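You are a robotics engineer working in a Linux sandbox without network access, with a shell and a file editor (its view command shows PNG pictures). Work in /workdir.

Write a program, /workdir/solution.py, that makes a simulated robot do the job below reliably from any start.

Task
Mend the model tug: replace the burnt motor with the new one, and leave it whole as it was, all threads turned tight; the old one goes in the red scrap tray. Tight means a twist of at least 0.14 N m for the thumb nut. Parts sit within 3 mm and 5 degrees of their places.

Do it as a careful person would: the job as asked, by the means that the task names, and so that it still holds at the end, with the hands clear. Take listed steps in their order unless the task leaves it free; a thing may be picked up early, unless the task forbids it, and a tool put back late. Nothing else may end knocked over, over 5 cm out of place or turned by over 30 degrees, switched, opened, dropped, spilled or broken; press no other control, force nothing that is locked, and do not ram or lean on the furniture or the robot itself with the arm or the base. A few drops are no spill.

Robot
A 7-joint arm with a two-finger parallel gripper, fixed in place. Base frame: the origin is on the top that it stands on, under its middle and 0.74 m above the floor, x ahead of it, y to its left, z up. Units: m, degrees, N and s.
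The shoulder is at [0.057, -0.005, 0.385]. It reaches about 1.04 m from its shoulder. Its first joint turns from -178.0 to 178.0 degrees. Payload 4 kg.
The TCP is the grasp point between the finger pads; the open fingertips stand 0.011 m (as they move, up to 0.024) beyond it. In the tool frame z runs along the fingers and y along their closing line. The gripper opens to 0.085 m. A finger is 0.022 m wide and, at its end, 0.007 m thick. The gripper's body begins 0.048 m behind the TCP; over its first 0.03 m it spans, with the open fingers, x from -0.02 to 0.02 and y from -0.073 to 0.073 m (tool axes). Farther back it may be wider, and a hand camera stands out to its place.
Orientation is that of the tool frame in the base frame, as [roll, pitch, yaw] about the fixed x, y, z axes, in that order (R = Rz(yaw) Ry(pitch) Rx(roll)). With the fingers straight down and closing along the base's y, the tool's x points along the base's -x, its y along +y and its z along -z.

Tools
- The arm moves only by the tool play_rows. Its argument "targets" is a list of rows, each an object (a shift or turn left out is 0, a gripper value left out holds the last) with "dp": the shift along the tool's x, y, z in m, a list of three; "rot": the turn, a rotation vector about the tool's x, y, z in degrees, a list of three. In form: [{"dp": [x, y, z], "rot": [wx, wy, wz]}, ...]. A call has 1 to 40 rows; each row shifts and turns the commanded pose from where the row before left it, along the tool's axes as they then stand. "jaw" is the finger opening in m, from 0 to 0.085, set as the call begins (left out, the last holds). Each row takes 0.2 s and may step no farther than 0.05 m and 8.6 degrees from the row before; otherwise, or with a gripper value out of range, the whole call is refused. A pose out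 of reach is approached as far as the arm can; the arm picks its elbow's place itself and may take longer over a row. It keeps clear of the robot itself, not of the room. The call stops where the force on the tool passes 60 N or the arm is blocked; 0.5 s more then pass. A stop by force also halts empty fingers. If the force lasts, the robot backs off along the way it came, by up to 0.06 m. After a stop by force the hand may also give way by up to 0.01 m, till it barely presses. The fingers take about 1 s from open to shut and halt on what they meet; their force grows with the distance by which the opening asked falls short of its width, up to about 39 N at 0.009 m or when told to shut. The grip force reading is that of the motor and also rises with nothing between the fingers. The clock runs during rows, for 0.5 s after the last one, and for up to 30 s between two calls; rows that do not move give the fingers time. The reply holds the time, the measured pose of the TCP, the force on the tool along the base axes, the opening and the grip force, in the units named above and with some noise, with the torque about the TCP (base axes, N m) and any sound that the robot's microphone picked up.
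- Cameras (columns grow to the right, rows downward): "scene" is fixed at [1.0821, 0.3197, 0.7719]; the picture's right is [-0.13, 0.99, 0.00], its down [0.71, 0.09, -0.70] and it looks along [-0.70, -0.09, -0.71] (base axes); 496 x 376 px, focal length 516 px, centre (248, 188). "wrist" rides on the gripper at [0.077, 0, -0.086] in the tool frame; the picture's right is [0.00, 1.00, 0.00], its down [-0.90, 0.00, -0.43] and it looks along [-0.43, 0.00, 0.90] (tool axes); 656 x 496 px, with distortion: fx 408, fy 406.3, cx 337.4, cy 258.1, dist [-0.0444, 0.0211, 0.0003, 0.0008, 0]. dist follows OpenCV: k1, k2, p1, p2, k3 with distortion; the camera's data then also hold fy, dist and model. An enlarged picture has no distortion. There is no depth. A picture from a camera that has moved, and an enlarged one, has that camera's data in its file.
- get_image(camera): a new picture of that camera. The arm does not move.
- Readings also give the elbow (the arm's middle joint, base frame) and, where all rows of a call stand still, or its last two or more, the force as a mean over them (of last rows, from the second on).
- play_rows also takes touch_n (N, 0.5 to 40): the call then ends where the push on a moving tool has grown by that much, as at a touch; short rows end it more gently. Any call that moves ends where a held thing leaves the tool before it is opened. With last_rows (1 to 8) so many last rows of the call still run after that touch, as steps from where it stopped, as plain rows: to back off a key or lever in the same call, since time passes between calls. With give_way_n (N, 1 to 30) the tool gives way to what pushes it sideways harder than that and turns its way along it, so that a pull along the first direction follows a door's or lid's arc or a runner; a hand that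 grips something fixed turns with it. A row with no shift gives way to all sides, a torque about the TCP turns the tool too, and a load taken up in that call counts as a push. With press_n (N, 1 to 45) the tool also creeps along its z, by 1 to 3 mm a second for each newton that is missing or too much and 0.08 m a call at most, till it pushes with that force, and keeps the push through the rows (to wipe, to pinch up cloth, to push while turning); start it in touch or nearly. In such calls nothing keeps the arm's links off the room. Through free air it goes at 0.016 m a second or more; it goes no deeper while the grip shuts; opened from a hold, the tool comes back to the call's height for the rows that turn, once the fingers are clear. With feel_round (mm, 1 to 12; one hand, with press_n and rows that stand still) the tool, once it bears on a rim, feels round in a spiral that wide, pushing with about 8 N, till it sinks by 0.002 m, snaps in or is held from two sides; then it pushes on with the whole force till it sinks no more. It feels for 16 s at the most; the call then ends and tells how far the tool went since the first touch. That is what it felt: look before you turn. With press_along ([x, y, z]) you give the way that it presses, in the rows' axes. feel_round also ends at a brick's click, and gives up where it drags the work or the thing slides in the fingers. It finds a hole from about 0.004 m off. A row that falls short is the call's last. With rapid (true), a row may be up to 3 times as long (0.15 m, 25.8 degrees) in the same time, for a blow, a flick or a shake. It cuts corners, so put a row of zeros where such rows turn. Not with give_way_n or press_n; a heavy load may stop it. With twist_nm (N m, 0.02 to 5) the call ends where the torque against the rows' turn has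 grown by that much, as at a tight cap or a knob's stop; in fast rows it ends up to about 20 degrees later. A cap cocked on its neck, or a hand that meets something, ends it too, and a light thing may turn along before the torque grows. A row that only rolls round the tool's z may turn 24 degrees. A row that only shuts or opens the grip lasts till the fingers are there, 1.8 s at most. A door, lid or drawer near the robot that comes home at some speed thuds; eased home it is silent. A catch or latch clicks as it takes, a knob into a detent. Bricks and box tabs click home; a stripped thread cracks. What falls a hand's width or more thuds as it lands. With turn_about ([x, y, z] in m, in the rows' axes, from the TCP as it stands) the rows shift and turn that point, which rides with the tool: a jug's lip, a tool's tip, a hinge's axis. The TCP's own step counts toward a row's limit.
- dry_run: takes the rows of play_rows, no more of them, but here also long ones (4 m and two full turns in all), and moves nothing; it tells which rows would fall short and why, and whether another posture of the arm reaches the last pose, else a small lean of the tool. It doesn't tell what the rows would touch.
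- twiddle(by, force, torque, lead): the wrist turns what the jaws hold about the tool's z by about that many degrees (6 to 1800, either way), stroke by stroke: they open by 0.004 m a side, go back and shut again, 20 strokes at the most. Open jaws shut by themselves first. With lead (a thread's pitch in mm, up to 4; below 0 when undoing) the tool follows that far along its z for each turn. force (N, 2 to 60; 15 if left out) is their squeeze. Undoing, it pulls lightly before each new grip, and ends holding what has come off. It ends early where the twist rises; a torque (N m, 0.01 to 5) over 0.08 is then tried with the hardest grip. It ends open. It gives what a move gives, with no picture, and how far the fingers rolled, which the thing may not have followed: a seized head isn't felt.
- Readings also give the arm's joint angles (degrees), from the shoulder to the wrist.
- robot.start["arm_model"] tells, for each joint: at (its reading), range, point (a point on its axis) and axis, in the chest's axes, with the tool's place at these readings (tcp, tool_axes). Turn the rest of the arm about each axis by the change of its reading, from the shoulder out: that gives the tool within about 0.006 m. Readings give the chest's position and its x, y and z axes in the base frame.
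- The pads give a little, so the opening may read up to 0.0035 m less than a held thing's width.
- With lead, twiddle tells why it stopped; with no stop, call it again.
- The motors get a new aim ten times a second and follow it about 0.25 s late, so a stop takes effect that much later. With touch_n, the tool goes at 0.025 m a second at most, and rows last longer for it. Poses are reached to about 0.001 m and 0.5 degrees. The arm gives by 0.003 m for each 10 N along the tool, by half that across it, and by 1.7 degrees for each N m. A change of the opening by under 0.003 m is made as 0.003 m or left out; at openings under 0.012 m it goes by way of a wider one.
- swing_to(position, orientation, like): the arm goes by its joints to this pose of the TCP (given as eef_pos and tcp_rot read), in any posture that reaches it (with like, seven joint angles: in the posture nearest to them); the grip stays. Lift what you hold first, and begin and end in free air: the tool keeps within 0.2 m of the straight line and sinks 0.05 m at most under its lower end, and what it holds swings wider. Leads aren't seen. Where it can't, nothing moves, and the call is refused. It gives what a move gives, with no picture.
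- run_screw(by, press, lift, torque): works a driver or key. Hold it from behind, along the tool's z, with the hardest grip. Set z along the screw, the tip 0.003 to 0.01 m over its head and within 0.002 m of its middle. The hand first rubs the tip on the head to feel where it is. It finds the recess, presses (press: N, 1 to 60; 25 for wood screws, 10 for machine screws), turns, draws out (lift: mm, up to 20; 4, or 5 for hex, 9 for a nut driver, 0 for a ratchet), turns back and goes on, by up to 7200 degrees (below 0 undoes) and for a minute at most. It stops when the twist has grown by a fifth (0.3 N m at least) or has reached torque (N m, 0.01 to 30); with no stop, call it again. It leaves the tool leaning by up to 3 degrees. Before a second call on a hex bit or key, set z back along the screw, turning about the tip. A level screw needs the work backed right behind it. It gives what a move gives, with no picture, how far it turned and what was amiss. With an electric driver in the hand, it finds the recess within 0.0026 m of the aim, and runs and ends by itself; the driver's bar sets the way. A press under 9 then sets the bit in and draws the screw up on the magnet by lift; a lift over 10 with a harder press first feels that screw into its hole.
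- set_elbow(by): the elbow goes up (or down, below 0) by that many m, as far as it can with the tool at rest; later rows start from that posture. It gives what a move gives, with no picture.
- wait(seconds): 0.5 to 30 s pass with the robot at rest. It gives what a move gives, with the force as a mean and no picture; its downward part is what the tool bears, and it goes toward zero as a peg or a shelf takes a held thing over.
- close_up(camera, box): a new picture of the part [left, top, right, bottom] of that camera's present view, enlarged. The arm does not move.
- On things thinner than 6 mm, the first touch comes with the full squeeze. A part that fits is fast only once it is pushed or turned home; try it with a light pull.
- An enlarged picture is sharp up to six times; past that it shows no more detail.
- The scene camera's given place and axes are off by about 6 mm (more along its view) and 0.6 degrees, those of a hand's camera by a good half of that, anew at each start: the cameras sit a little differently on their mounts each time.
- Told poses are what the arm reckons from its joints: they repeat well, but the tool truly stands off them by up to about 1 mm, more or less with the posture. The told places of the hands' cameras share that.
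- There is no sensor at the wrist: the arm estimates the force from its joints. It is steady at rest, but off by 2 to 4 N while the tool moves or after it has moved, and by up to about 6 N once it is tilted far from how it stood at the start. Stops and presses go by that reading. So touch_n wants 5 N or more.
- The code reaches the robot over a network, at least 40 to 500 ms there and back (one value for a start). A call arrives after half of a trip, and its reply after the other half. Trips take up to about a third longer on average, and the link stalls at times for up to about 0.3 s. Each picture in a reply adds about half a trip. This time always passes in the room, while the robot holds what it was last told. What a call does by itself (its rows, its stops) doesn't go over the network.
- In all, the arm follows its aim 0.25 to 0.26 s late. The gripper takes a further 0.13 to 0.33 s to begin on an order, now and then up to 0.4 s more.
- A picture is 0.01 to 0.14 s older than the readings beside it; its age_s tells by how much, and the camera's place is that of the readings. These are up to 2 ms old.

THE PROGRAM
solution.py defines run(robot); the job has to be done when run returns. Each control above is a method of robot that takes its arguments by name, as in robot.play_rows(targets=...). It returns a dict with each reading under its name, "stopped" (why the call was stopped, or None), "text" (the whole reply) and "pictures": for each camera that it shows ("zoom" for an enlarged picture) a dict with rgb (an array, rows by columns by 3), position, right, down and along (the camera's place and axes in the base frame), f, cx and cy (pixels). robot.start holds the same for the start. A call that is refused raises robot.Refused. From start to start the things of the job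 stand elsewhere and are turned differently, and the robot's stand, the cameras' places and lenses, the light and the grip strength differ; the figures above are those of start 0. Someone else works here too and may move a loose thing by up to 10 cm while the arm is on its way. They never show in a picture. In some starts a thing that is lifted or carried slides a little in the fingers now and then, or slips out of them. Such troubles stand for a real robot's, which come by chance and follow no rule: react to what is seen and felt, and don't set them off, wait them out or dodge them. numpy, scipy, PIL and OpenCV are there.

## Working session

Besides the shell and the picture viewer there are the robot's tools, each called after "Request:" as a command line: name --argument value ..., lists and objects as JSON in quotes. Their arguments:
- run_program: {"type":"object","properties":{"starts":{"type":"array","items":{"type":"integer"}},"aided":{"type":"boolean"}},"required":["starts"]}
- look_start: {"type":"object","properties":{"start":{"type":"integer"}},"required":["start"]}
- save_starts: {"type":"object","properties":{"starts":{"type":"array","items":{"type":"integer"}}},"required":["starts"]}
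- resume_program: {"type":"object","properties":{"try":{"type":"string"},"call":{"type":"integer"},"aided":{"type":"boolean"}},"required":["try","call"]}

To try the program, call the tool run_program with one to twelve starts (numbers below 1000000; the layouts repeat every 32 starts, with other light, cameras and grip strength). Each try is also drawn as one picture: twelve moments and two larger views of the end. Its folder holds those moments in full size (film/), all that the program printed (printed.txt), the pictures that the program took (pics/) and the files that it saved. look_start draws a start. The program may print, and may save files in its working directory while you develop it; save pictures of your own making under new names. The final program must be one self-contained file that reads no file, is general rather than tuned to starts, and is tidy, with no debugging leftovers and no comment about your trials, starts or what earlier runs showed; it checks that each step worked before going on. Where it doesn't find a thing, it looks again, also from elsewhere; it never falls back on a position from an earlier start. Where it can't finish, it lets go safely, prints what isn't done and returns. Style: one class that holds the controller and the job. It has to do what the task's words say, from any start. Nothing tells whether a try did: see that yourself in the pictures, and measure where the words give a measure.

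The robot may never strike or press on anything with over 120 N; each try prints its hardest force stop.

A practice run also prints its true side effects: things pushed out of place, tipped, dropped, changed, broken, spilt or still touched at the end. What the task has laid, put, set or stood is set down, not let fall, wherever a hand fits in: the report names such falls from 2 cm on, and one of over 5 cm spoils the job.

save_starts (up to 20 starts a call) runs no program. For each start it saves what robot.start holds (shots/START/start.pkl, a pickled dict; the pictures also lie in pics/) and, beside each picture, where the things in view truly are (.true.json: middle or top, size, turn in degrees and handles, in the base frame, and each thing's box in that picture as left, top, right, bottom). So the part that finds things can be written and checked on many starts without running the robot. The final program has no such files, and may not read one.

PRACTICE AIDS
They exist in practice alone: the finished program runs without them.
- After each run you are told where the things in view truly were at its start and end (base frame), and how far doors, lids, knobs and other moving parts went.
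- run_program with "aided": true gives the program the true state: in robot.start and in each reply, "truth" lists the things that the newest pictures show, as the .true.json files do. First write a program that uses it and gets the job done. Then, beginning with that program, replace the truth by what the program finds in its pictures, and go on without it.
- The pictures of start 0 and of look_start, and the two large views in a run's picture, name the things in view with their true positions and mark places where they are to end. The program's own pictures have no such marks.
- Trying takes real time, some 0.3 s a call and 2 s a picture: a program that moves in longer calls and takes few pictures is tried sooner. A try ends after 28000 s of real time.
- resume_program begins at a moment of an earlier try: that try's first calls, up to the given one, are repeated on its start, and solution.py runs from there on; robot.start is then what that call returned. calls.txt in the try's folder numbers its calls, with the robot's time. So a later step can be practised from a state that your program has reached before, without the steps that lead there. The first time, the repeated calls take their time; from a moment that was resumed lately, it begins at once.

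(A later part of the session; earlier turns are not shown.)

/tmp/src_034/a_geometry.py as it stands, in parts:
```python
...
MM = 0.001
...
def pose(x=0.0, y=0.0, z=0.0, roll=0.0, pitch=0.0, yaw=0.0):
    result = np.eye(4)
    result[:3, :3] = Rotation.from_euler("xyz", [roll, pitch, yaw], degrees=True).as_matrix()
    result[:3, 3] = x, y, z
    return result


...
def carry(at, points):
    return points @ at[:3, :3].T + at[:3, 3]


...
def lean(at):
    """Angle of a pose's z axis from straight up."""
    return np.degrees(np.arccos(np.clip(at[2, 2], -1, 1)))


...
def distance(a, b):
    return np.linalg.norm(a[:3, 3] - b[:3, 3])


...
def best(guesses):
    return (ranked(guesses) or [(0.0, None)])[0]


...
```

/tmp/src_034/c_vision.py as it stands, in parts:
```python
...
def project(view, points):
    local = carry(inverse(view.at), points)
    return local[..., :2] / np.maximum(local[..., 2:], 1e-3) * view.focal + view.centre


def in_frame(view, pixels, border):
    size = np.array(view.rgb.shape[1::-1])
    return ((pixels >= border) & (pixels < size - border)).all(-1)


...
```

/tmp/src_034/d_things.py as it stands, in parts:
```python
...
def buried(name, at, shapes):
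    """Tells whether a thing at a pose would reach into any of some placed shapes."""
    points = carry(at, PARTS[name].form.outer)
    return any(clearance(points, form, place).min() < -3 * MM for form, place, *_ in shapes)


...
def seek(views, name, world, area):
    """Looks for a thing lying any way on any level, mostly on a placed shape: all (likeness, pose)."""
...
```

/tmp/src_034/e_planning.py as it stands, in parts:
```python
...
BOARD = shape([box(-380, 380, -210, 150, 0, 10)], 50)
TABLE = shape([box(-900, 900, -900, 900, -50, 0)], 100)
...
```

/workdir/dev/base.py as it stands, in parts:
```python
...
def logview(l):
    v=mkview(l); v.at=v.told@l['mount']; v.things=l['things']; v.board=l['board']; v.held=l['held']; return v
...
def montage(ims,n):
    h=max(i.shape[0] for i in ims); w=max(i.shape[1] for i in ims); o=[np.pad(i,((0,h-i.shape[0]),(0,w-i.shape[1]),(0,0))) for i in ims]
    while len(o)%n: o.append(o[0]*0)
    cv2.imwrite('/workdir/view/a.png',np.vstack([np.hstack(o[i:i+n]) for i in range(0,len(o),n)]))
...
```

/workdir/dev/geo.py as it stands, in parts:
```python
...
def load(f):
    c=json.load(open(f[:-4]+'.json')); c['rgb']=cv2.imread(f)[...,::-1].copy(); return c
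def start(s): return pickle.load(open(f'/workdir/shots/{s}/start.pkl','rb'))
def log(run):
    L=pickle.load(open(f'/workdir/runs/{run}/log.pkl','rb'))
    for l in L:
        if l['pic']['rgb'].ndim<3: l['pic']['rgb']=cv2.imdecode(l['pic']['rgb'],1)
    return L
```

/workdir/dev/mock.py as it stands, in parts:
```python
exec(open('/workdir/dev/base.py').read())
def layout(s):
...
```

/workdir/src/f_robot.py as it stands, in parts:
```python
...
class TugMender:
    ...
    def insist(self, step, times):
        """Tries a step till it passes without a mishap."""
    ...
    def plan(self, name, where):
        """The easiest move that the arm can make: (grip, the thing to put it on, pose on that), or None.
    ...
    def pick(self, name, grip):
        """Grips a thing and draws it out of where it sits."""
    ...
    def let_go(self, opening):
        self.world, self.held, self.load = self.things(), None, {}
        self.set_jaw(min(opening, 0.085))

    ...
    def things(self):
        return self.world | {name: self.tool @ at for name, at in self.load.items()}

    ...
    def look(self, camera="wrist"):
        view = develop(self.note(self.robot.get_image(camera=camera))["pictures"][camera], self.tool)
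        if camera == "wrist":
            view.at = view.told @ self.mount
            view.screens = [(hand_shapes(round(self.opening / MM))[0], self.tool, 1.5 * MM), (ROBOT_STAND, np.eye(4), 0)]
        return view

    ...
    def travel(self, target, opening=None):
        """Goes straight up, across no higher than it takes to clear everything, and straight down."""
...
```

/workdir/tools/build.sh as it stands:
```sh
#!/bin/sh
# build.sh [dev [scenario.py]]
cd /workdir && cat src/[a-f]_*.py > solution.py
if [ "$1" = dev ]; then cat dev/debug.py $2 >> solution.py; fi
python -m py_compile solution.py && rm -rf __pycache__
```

View /workdir/view/a.png

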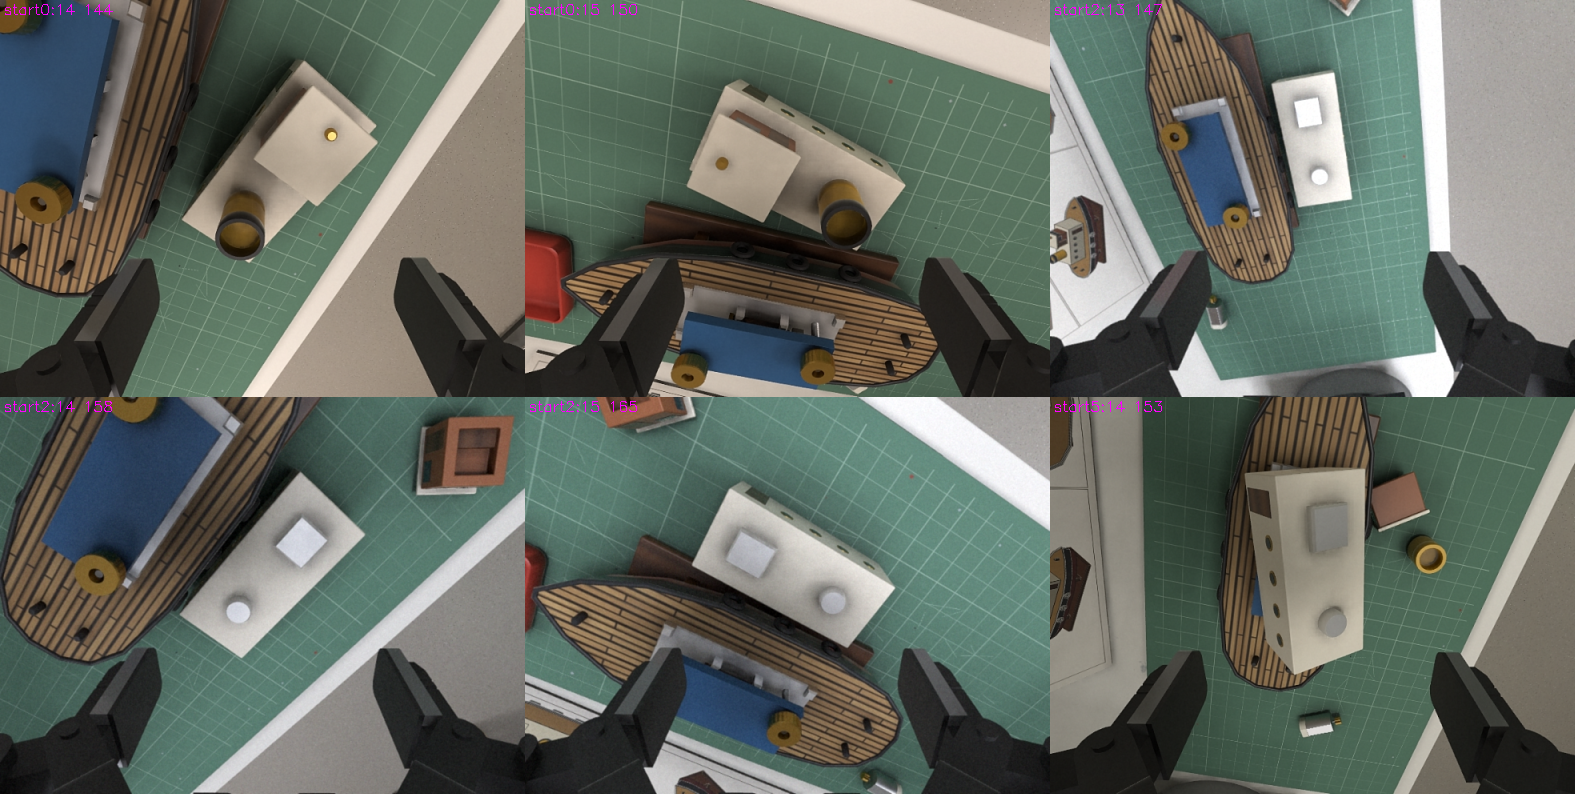

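```bash
cd /workdir && cat > /tmp/v.py <<'E'
exec(open('/workdir/dev/base.py').read())
def rect(v,H,o,u,w,ur,wr,s=5):
    a,b=np.meshgrid(np.arange(*ur,1/s),np.arange(*wr,1/s)[::-1])
    P=(np.array(o)+a[...,None]*np.array(u)+b[...,None]*np.array(w))*MM
    px=project(v,carry(H,P)).astype(np.float32); im=cv2.remap(v.rgb,px,None,cv2.INTER_CUBIC)[...,::-1].clip(0,255).astype(np.uint8).copy()
    for x in range(-60,61,10):
        if ur[0]<x<ur[1]: X=int((x-ur[0])*s); cv2.line(im,(X,0),(X,6),(255,0,255)); cv2.putText(im,str(x),(X-10,18),0,0.35,(255,0,255))
    for y in range(-30,31,10):
        if wr[0]<y<wr[1]: Y=int((wr[1]-y)*s); cv2.line(im,(0,Y),(6,Y),(255,0,255)); cv2.putText(im,str(y),(8,Y+4),0,0.35,(255,0,255))
    return im
L=pickle.load(open('runs/035_start2/log.pkl','rb')); V=[logview(L[i]) for i in (14,15)]
H=V[0].board@pose(-.0033,-.0917,.0355,yaw=-1.7); ims=[]
for z in (31,34):
    for v in V: ims.append(rect(v,H,(0,0,z),(1,0,0),(0,1,0),(-50,60),(-20,20)))
ims.append(rect(V[1],H,(0,-29,0),(1,0,0),(0,0,1),(-50,66),(-28,28)))
L=pickle.load(open('runs/035_start0/log.pkl','rb')); v=logview(L[15])
ims.append(rect(v,v.board@pose(.0001,-.1177,.0355,yaw=-13.9),(0,-29,0),(1,0,0),(0,0,1),(-50,66),(-28,28)))
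montage(ims,2)
E
python /tmp/v.py
```

```text
Traceback (most recent call last):
  File "/tmp/v.py", line 11, in <module>
    L=pickle.load(open('runs/035_start2/log.pkl','rb')); V=[logview(L[i]) for i in (14,15)]
                                                            ~~~~~~~^^^^^^
  File "<string>", line 14, in logview
  File "<string>", line 16, in mkview
  File "/workdir/src/c_vision.py", line 27, in develop
    maps = cv2.initUndistortRectifyMap(matrix, np.array(picture["dist"], float), None, matrix,
cv2.error: OpenCV(4.12.0) :-1: error: (-5:Bad argument) in function 'initUndistortRectifyMap'
> Overload resolution failed:
>  - Can't parse 'size'. Expected sequence length 2, got 1
>  - Can't parse 'size'. Expected sequence length 2, got 1
```

View /workdir/view/a.png

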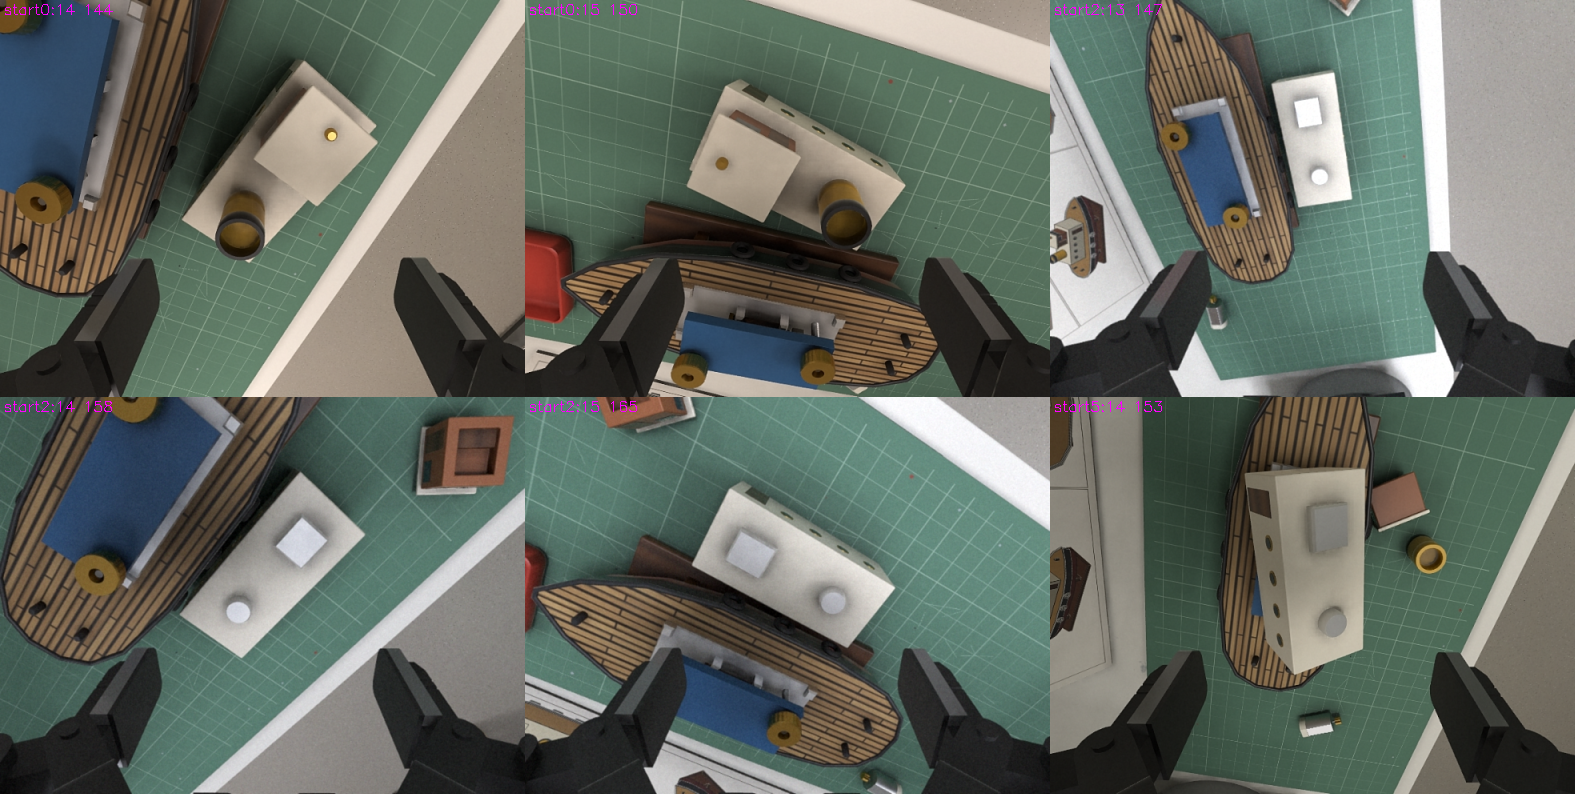

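```bash
cd /workdir && sed -i "s#pickle.load(open('runs/\(035_start[0-9]\)/log.pkl','rb'))#geo.log('\1')#g" /tmp/v.py && python /tmp/v.py && python -c "
from PIL import Image; print(Image.open('view/a.png').size)"
```

```text
(1160, 840)
```

View /workdir/view/a.png

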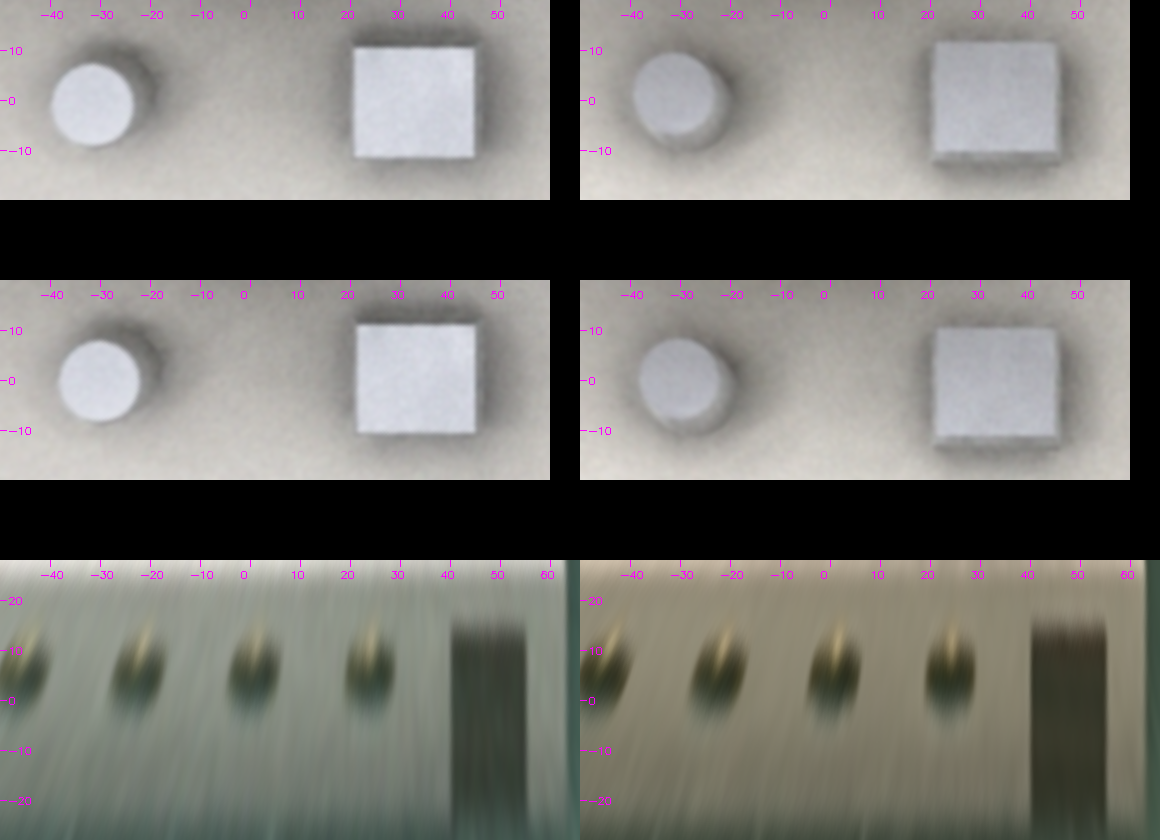

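```bash
cd /workdir
cat > /tmp/sc.py <<'E'
def scenario(m):
    rng=np.random.default_rng(int(abs(sum(m.robot.start['joint angles']))*10)+int(m.robot.start['pictures']['scene']['rgb'].sum()%1000))
    m.insist(m.survey,4); m.missing.clear()
    mv=m.plan('deckhouse','aside'); m.pick('deckhouse',mv[0])
    y=rng.uniform(.025,.085); goal=m.board@pose(rng.uniform(0,.04),y,.157)
    m.travel(goal@inverse(m.load['deckhouse'])); m.let_go(.072); m.robot.wait(seconds=3)
    for p in ((-.1,.03),(.1,.03)):
        m.travel(m.board@pose(*p,.36,roll=180),.085); m.look()
    m.look('scene'); print('y',round(y,3))
E
tools/build.sh dev /tmp/sc.py
```

```text
(no output)
```

Request:
run_program --starts '[0,1,2,4,5,7,9,11]' --aided true

```text
start 0: the program ran to its end; ended at 74 s after 32 calls; force stops 0; side effects: none; picture: runs/036_start0/film.png
truly, at the start (base frame, m): new motor middle [0.313, 0.251, 0.02], turned -167.0 degrees; tug deckhouse middle [0.462, 0.26, 0.102], turned 45.0 degrees; tug wheelhouse middle [0.486, 0.284, 0.143], turned 45.0 degrees; yellow funnel middle [0.44, 0.238, 0.143], turned 45.0 degrees; tug tray top [0.592, 0.461, 0.014], turned 45.0 degrees; tug hull middle [0.462, 0.26, 0.062], turned 45.0 degrees; tug repair board middle [0.483, 0.238, 0.005], turned 45.0 degrees
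truly, at the end (base frame, m): new motor middle [0.313, 0.251, 0.02], turned -167.0 degrees; blue motor clamp middle [0.462, 0.26, 0.099], turned 45.0 degrees; tug deckhouse middle [0.386, 0.369, 0.041], turned 35.0 degrees; tug wheelhouse middle [0.36, 0.416, 0.02], turned 38.0 degrees; yellow funnel middle [0.226, 0.301, 0.013], turned -147.0 degrees; thumb nut middle [0.443, 0.222, 0.11], turned 45.0 degrees; thumb nut middle [0.481, 0.297, 0.11], turned 45.0 degrees; tug tray top [0.592, 0.461, 0.014], turned 45.0 degrees; tug hull middle [0.462, 0.26, 0.062], turned 45.0 degrees; red scrap tray middle [0.592, 0.461, 0.021], turned 45.0 degrees; tug repair board middle [0.483, 0.238, 0.005], turned 45.0 degrees; leaflet middle [0.271, 0.491, 0.133], turned 39.0 degrees
y 0.061
t 73.9 pics 10

start 1: the program ran to its end; ended at 77 s after 31 calls; force stops 0; side effects: none; picture: runs/036_start1/film.png
truly, at the start (base frame, m): new motor middle [0.319, -0.109, 0.02], turned -37.0 degrees; tug deckhouse middle [0.51, -0.143, 0.102], turned 0.0 degrees; tug wheelhouse middle [0.544, -0.143, 0.143], turned 0.0 degrees; yellow funnel middle [0.48, -0.143, 0.143], turned 0.0 degrees; tug tray top [0.745, -0.093, 0.014], turned 0.0 degrees; leaflet middle [0.545, 0.121, 0.133], turned 0.0 degrees
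truly, at the end (base frame, m): new motor middle [0.319, -0.109, 0.02], turned -37.0 degrees; blue motor clamp middle [0.51, -0.143, 0.099], turned 0.0 degrees; tug deckhouse middle [0.581, -0.038, 0.039], turned -4.0 degrees; tug wheelhouse middle [0.635, 0.016, 0.028], turned -5.0 degrees; yellow funnel middle [0.523, 0.017, 0.018], turned -86.0 degrees; thumb nut middle [0.47, -0.156, 0.11], turned 0.0 degrees; thumb nut middle [0.55, -0.13, 0.11], turned 0.0 degrees; tug tray top [0.745, -0.093, 0.014], turned 0.0 degrees; tug hull middle [0.51, -0.143, 0.062], turned 0.0 degrees; leaflet middle [0.545, 0.122, 0.133], turned 0.0 degrees; red scrap tray middle [0.745, -0.093, 0.021], turned 0.0 degrees; tug repair board middle [0.51, -0.173, 0.005], turned 0.0 degrees
y 0.026
t 76.8 pics 10

start 2: the program ran to its end; ended at 87 s after 35 calls; force stops 0; side effects: none; picture: runs/036_start2/film.png
truly, at the start (base frame, m): new motor middle [0.155, -0.288, 0.02], turned 82.0 degrees; tug deckhouse middle [0.057, -0.51, 0.102], turned -90.0 degrees; tug wheelhouse middle [0.057, -0.544, 0.143], turned -90.0 degrees; yellow funnel middle [0.057, -0.48, 0.143], turned -90.0 degrees; tug tray top [0.107, -0.745, 0.014], turned -90.0 degrees; tug hull middle [0.057, -0.51, 0.062], turned -90.0 degrees; tug repair board middle [0.027, -0.51, 0.005], turned -90.0 degrees
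truly, at the end (base frame, m): new motor middle [0.155, -0.288, 0.02], turned 82.0 degrees; blue motor clamp middle [0.057, -0.51, 0.099], turned -90.0 degrees; tug deckhouse middle [0.17, -0.587, 0.039], turned -112.0 degrees; tug wheelhouse middle [0.202, -0.675, 0.029], turned -179.0 degrees; yellow funnel middle [0.216, -0.61, 0.021], turned 105.0 degrees; thumb nut middle [0.044, -0.47, 0.11], turned -90.0 degrees; thumb nut middle [0.07, -0.55, 0.11], turned -90.0 degrees; tug tray top [0.107, -0.745, 0.014], turned -90.0 degrees; tug hull middle [0.057, -0.51, 0.062], turned -90.0 degrees; leaflet middle [0.33, -0.553, 0.133], turned -92.0 degrees; red scrap tray middle [0.107, -0.745, 0.021], turned -90.0 degrees; tug repair board middle [0.027, -0.51, 0.005], turned -90.0 degrees
y 0.052
t 85.5 pics 10

start 4: the program ran to its end; ended at 86 s after 34 calls; force stops 0; side effects: none; picture: runs/036_start4/film.png
truly, at the start (base frame, m): new motor middle [0.281, -0.174, 0.02], turned 24.0 degrees; tug deckhouse middle [0.51, -0.143, 0.102], turned 0.0 degrees; tug wheelhouse middle [0.544, -0.143, 0.143], turned 0.0 degrees; yellow funnel middle [0.48, -0.143, 0.143], turned 0.0 degrees; tug tray top [0.745, -0.093, 0.014], turned 0.0 degrees; leaflet middle [0.559, 0.166, 0.133], turned -9.0 degrees; tug hull middle [0.51, -0.143, 0.062], turned 0.0 degrees; tug repair board middle [0.51, -0.173, 0.005], turned 0.0 degrees; red scrap tray middle [0.745, -0.093, 0.021], turned 0.0 degrees
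truly, at the end (base frame, m): new motor middle [0.281, -0.174, 0.02], turned 24.0 degrees; blue motor clamp middle [0.51, -0.143, 0.099], turned 0.0 degrees; tug deckhouse middle [0.55, -0.011, 0.04], turned -10.0 degrees; tug wheelhouse middle [0.572, 0.039, 0.018], turned -10.0 degrees; yellow funnel middle [0.503, 0.046, 0.013], turned -151.0 degrees; thumb nut middle [0.47, -0.156, 0.11], turned 0.0 degrees; thumb nut middle [0.55, -0.13, 0.11], turned 0.0 degrees; tug tray top [0.745, -0.093, 0.014], turned 0.0 degrees; tug hull middle [0.51, -0.143, 0.062], turned 0.0 degrees; red scrap tray middle [0.745, -0.093, 0.021], turned 0.0 degrees; tug repair board middle [0.51, -0.173, 0.005], turned 0.0 degrees; leaflet middle [0.559, 0.167, 0.133], turned -9.0 degrees
y 0.059
t 85.0 pics 10

start 5: the program ran to its end; ended at 75 s after 31 calls; force stops 0; side effects: none; picture: runs/036_start5/film.png
truly, at the start (base frame, m): new motor middle [0.277, -0.115, 0.02], turned 117.0 degrees; tug deckhouse middle [0.51, -0.043, 0.102], turned 0.0 degrees; tug wheelhouse middle [0.544, -0.043, 0.143], turned 0.0 degrees; yellow funnel middle [0.48, -0.043, 0.143], turned 0.0 degrees; tug tray top [0.745, 0.007, 0.014], turned 0.0 degrees; leaflet middle [0.508, 0.25, 0.133], turned 1.0 degrees; tug hull middle [0.51, -0.043, 0.062], turned 0.0 degrees; tug repair board middle [0.51, -0.073, 0.005], turned 0.0 degrees
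truly, at the end (base frame, m): new motor middle [0.277, -0.115, 0.02], turned 117.0 degrees; blue motor clamp middle [0.51, -0.043, 0.099], turned 0.0 degrees; tug deckhouse middle [0.514, 0.087, 0.041], turned -2.0 degrees; tug wheelhouse middle [0.546, 0.14, 0.021], turned -2.0 degrees; yellow funnel middle [0.494, 0.135, 0.013], turned -4.0 degrees; thumb nut middle [0.47, -0.056, 0.11], turned 0.0 degrees; thumb nut middle [0.55, -0.03, 0.11], turned 0.0 degrees; tug tray top [0.745, 0.007, 0.014], turned 0.0 degrees; tug hull middle [0.51, -0.043, 0.062], turned 0.0 degrees; red scrap tray middle [0.745, 0.007, 0.021], turned 0.0 degrees; tug repair board middle [0.51, -0.073, 0.005], turned 0.0 degrees; leaflet middle [0.508, 0.253, 0.133], turned 1.0 degrees
y 0.082
t 74.2 pics 10

start 7: the program ran to its end; ended at 76 s after 35 calls; force stops 0; side effects: none; picture: runs/036_start7/film.png
truly, at the start (base frame, m): new motor middle [0.285, 0.375, 0.02], turned 41.0 degrees; tug deckhouse middle [0.391, 0.33, 0.102], turned 45.0 degrees; tug wheelhouse middle [0.415, 0.354, 0.143], turned 45.0 degrees; yellow funnel middle [0.37, 0.309, 0.143], turned 45.0 degrees; tug tray top [0.522, 0.532, 0.014], turned 45.0 degrees; tug hull middle [0.391, 0.33, 0.062], turned 45.0 degrees; tug repair board middle [0.412, 0.309, 0.005], turned 45.0 degrees; red scrap tray middle [0.522, 0.532, 0.021], turned 45.0 degrees
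truly, at the end (base frame, m): new motor middle [0.285, 0.374, 0.02], turned 41.0 degrees; blue motor clamp middle [0.391, 0.33, 0.099], turned 45.0 degrees; tug deckhouse middle [0.337, 0.446, 0.041], turned 22.0 degrees; tug wheelhouse middle [0.299, 0.487, 0.027], turned 129.0 degrees; yellow funnel middle [0.241, 0.411, 0.013], turned 134.0 degrees; thumb nut middle [0.372, 0.293, 0.11], turned 45.0 degrees; thumb nut middle [0.41, 0.368, 0.11], turned 45.0 degrees; tug tray top [0.522, 0.532, 0.014], turned 45.0 degrees; tug hull middle [0.391, 0.33, 0.062], turned 45.0 degrees; red scrap tray middle [0.522, 0.532, 0.021], turned 45.0 degrees; tug repair board middle [0.412, 0.309, 0.005], turned 45.0 degrees; leaflet middle [0.186, 0.543, 0.133], turned 41.0 degrees
y 0.045
t 76.1 pics 10

start 9: the program ran to its end; ended at 76 s after 33 calls; force stops 0; side effects: none; picture: runs/036_start9/film.png
truly, at the start (base frame, m): new motor middle [0.033, 0.302, 0.02], turned 70.0 degrees; tug deckhouse middle [0.143, 0.51, 0.102], turned 90.0 degrees; tug wheelhouse middle [0.143, 0.544, 0.143], turned 90.0 degrees; yellow funnel middle [0.143, 0.48, 0.143], turned 90.0 degrees; tug tray top [0.093, 0.745, 0.014], turned 90.0 degrees; leaflet middle [-0.132, 0.507, 0.133], turned 94.0 degrees
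truly, at the end (base frame, m): new motor middle [0.033, 0.302, 0.02], turned 70.0 degrees; blue motor clamp middle [0.143, 0.51, 0.099], turned 90.0 degrees; tug deckhouse middle [0.033, 0.548, 0.039], turned 93.0 degrees; tug wheelhouse middle [-0.027, 0.641, 0.03], turned 1.0 degrees; yellow funnel middle [-0.027, 0.588, 0.013], turned 3.0 degrees; thumb nut middle [0.156, 0.47, 0.11], turned 90.0 degrees; thumb nut middle [0.13, 0.55, 0.11], turned 90.0 degrees; tug tray top [0.093, 0.745, 0.014], turned 90.0 degrees; tug hull middle [0.143, 0.51, 0.062], turned 90.0 degrees; red scrap tray middle [0.093, 0.745, 0.021], turned 90.0 degrees; tug repair board middle [0.173, 0.51, 0.005], turned 90.0 degrees; leaflet middle [-0.133, 0.507, 0.133], turned 94.0 degrees
y 0.06
t 76.2 pics 10

start 11: the program ran to its end; ended at 83 s after 32 calls; force stops 0; side effects: none; picture: runs/036_start11/film.png
truly, at the start (base frame, m): new motor middle [0.264, -0.115, 0.02], turned 44.0 degrees; tug deckhouse middle [0.51, -0.043, 0.102], turned 0.0 degrees; tug wheelhouse middle [0.544, -0.043, 0.143], turned 0.0 degrees; yellow funnel middle [0.48, -0.043, 0.143], turned 0.0 degrees; tug tray top [0.745, 0.007, 0.014], turned 0.0 degrees; leaflet middle [0.544, 0.268, 0.133], turned -15.0 degrees; tug hull middle [0.51, -0.043, 0.062], turned 0.0 degrees
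truly, at the end (base frame, m): new motor middle [0.264, -0.115, 0.02], turned 44.0 degrees; blue motor clamp middle [0.51, -0.043, 0.099], turned 0.0 degrees; tug deckhouse middle [0.522, 0.07, 0.039], turned -21.0 degrees; tug wheelhouse middle [0.491, 0.142, 0.021], turned 4.0 degrees; yellow funnel middle [0.425, 0.177, 0.013], turned 66.0 degrees; thumb nut middle [0.47, -0.056, 0.11], turned 0.0 degrees; thumb nut middle [0.55, -0.03, 0.11], turned 0.0 degrees; tug tray top [0.745, 0.007, 0.014], turned 0.0 degrees; tug hull middle [0.51, -0.043, 0.062], turned 0.0 degrees; red scrap tray middle [0.745, 0.007, 0.021], turned 0.0 degrees; tug repair board middle [0.51, -0.073, 0.005], turned 0.0 degrees; leaflet middle [0.544, 0.269, 0.133], turned -15.0 degrees
y 0.075
t 82.1 pics 10
```

```bash
cd /workdir
cat > dev/t_house.py <<'E'
"""t_house.py name : single-view seek on logged pictures of fallen deckhouse parts"""
exec(open('/workdir/dev/base.py').read())
SETS=[('035_start0',[13,14,15]),('035_start1',[13,14]),('035_start7',[13,14,15,17,22]),('035_start2',[13,14,15]),('035_start4',[13,14,15]),('035_start5',[13,14,15]),('034_start155',[13,14,16,17,18]),('030_start138',[13,14,16,17,18])]+[('036_start%d'%s,[7,8]) for s in (0,1,2,4,5,7,9,11)]
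import os
if not os.path.exists('/tmp/house.pkl'):
    pickle.dump([(r,i,L[i]) for r,ii in SETS for L in [geo.log(r)] for i in ii if i<len(L)],open('/tmp/house.pkl','wb'))
D=pickle.load(open('/tmp/house.pkl','rb'))
def rel(b,at):
    d=inverse(b)@at; return '(%.0f %.0f %.0f|%.0f)'%(*d[:3,3]*1000,lean(d))
def world_of(v): return {n:a for n,a in v.things.items() if n not in('deckhouse','funnel','wheelhouse')}
if __name__=='__main__' and len(sys.argv)>1:
    name=sys.argv[1]; out=[]
    for r,i,l in D:
        v=logview(l)
        if name not in v.truth or not in_frame(v,project(v,v.truth[name][:3,3]),15): continue
        F=[f for f in seek([v],name,world_of(v),(BOARD,v.board)) if not buried(name,f[1],[(BOARD,v.board),(TABLE,v.board)])]
        good=best(f for f in F if distance(f[1],v.truth[name])<0.012); bad=best(f for f in F if distance(f[1],v.truth[name])>=0.02)
        out.append('%s%s:%d %.2f/%.2f%s'%(r[1:3],r[9:],i,good[0],bad[0],'' if good[1] is None else ' l%.0f'%lean(good[1])))
    print(' | '.join(out))
E
(python dev/t_house.py funnel > /tmp/o1 &) ; sleep 20; python dev/t_house.py wheelhouse > /tmp/o2; sleep 45; cat /tmp/o1; echo; cat /tmp/o2
```

```text
350:13 0.00/0.48 | 350:14 0.00/0.54 | 350:15 0.00/0.43 | 351:13 0.00/0.50 | 351:14 0.00/0.53 | 357:13 0.00/0.43 | 357:14 0.00/0.54 | 357:15 0.00/0.45 | 357:22 0.00/0.48 | 352:14 0.00/0.44 | 354:14 0.00/0.18 | 355:13 0.54/0.35 l180 | 355:14 0.49/0.32 l180 | 355:15 0.24/0.37 l90 | 34155:13 0.56/0.21 l90 | 34155:14 0.50/0.19 l90 | 34155:16 0.59/0.35 l90 | 34155:17 0.51/0.14 l90 | 34155:18 0.56/0.03 l90 | 30138:13 0.43/0.29 l90 | 30138:14 0.00/0.14 | 30138:16 0.49/0.46 l90 | 30138:17 0.46/0.27 l90 | 30138:18 0.56/0.13 l90 | 360:7 0.66/0.34 l90 | 360:8 0.00/0.28 | 361:7 0.30/0.30 l90 | 361:8 0.54/0.27 l90 | 362:8 0.47/0.30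 l90 | 364:7 0.00/0.30 | 364:8 0.00/0.34 | 365:7 0.35/0.34 l90 | 365:8 0.00/0.36 | 367:7 0.68/0.33 l90 | 367:8 0.00/0.35 | 369:8 0.35/0.34 l90 | 3611:7 0.63/0.29 l90 | 3611:8 0.00/0.35

350:13 0.00/0.53 | 350:14 0.00/0.59 | 350:15 0.00/0.66 | 351:13 0.00/0.52 | 351:14 0.00/0.56 | 357:13 0.00/0.42 | 357:14 0.00/0.63 | 357:15 0.00/0.47 | 357:22 0.00/0.65 | 352:14 0.00/0.49 | 354:15 0.00/0.50 | 355:13 0.78/0.46 l85 | 355:14 0.56/0.55 l89 | 355:15 0.84/0.48 l83 | 34155:13 0.00/0.59 | 34155:14 0.00/0.61 | 34155:16 0.00/0.45 | 30138:13 0.00/0.67 | 30138:14 0.00/0.62 | 30138:16 0.00/0.50 | 360:8 0.00/0.61 | 361:8 0.59/0.60 l90 | 362:8 0.58/0.60 l90 | 364:8 0.00/0.57 | 365:8 0.00/0.61 | 367:8 0.00/0.59 | 369:8 0.00/0.62 | 3611:7 0.00/0.58 | 3611:8 0.00/0.60
```

```bash
cd /workdir && ls && wc -l src/* && cat tools/build.sh
```

```text
dev
pics
runs
shots
solution.py
src
src_034
start0
tools
view
  240 src/a_geometry.py
  145 src/b_models.py
  276 src/c_vision.py
  160 src/d_things.py
  169 src/e_planning.py
  785 src/f_robot.py
 1775 total
#!/bin/sh
# build.sh [dev [scenario.py]]
cd /workdir && cat src/[a-f]_*.py > solution.py
if [ "$1" = dev ]; then cat dev/debug.py $2 >> solution.py; fi
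python -m py_compile solution.py && rm -rf __pycache__
```

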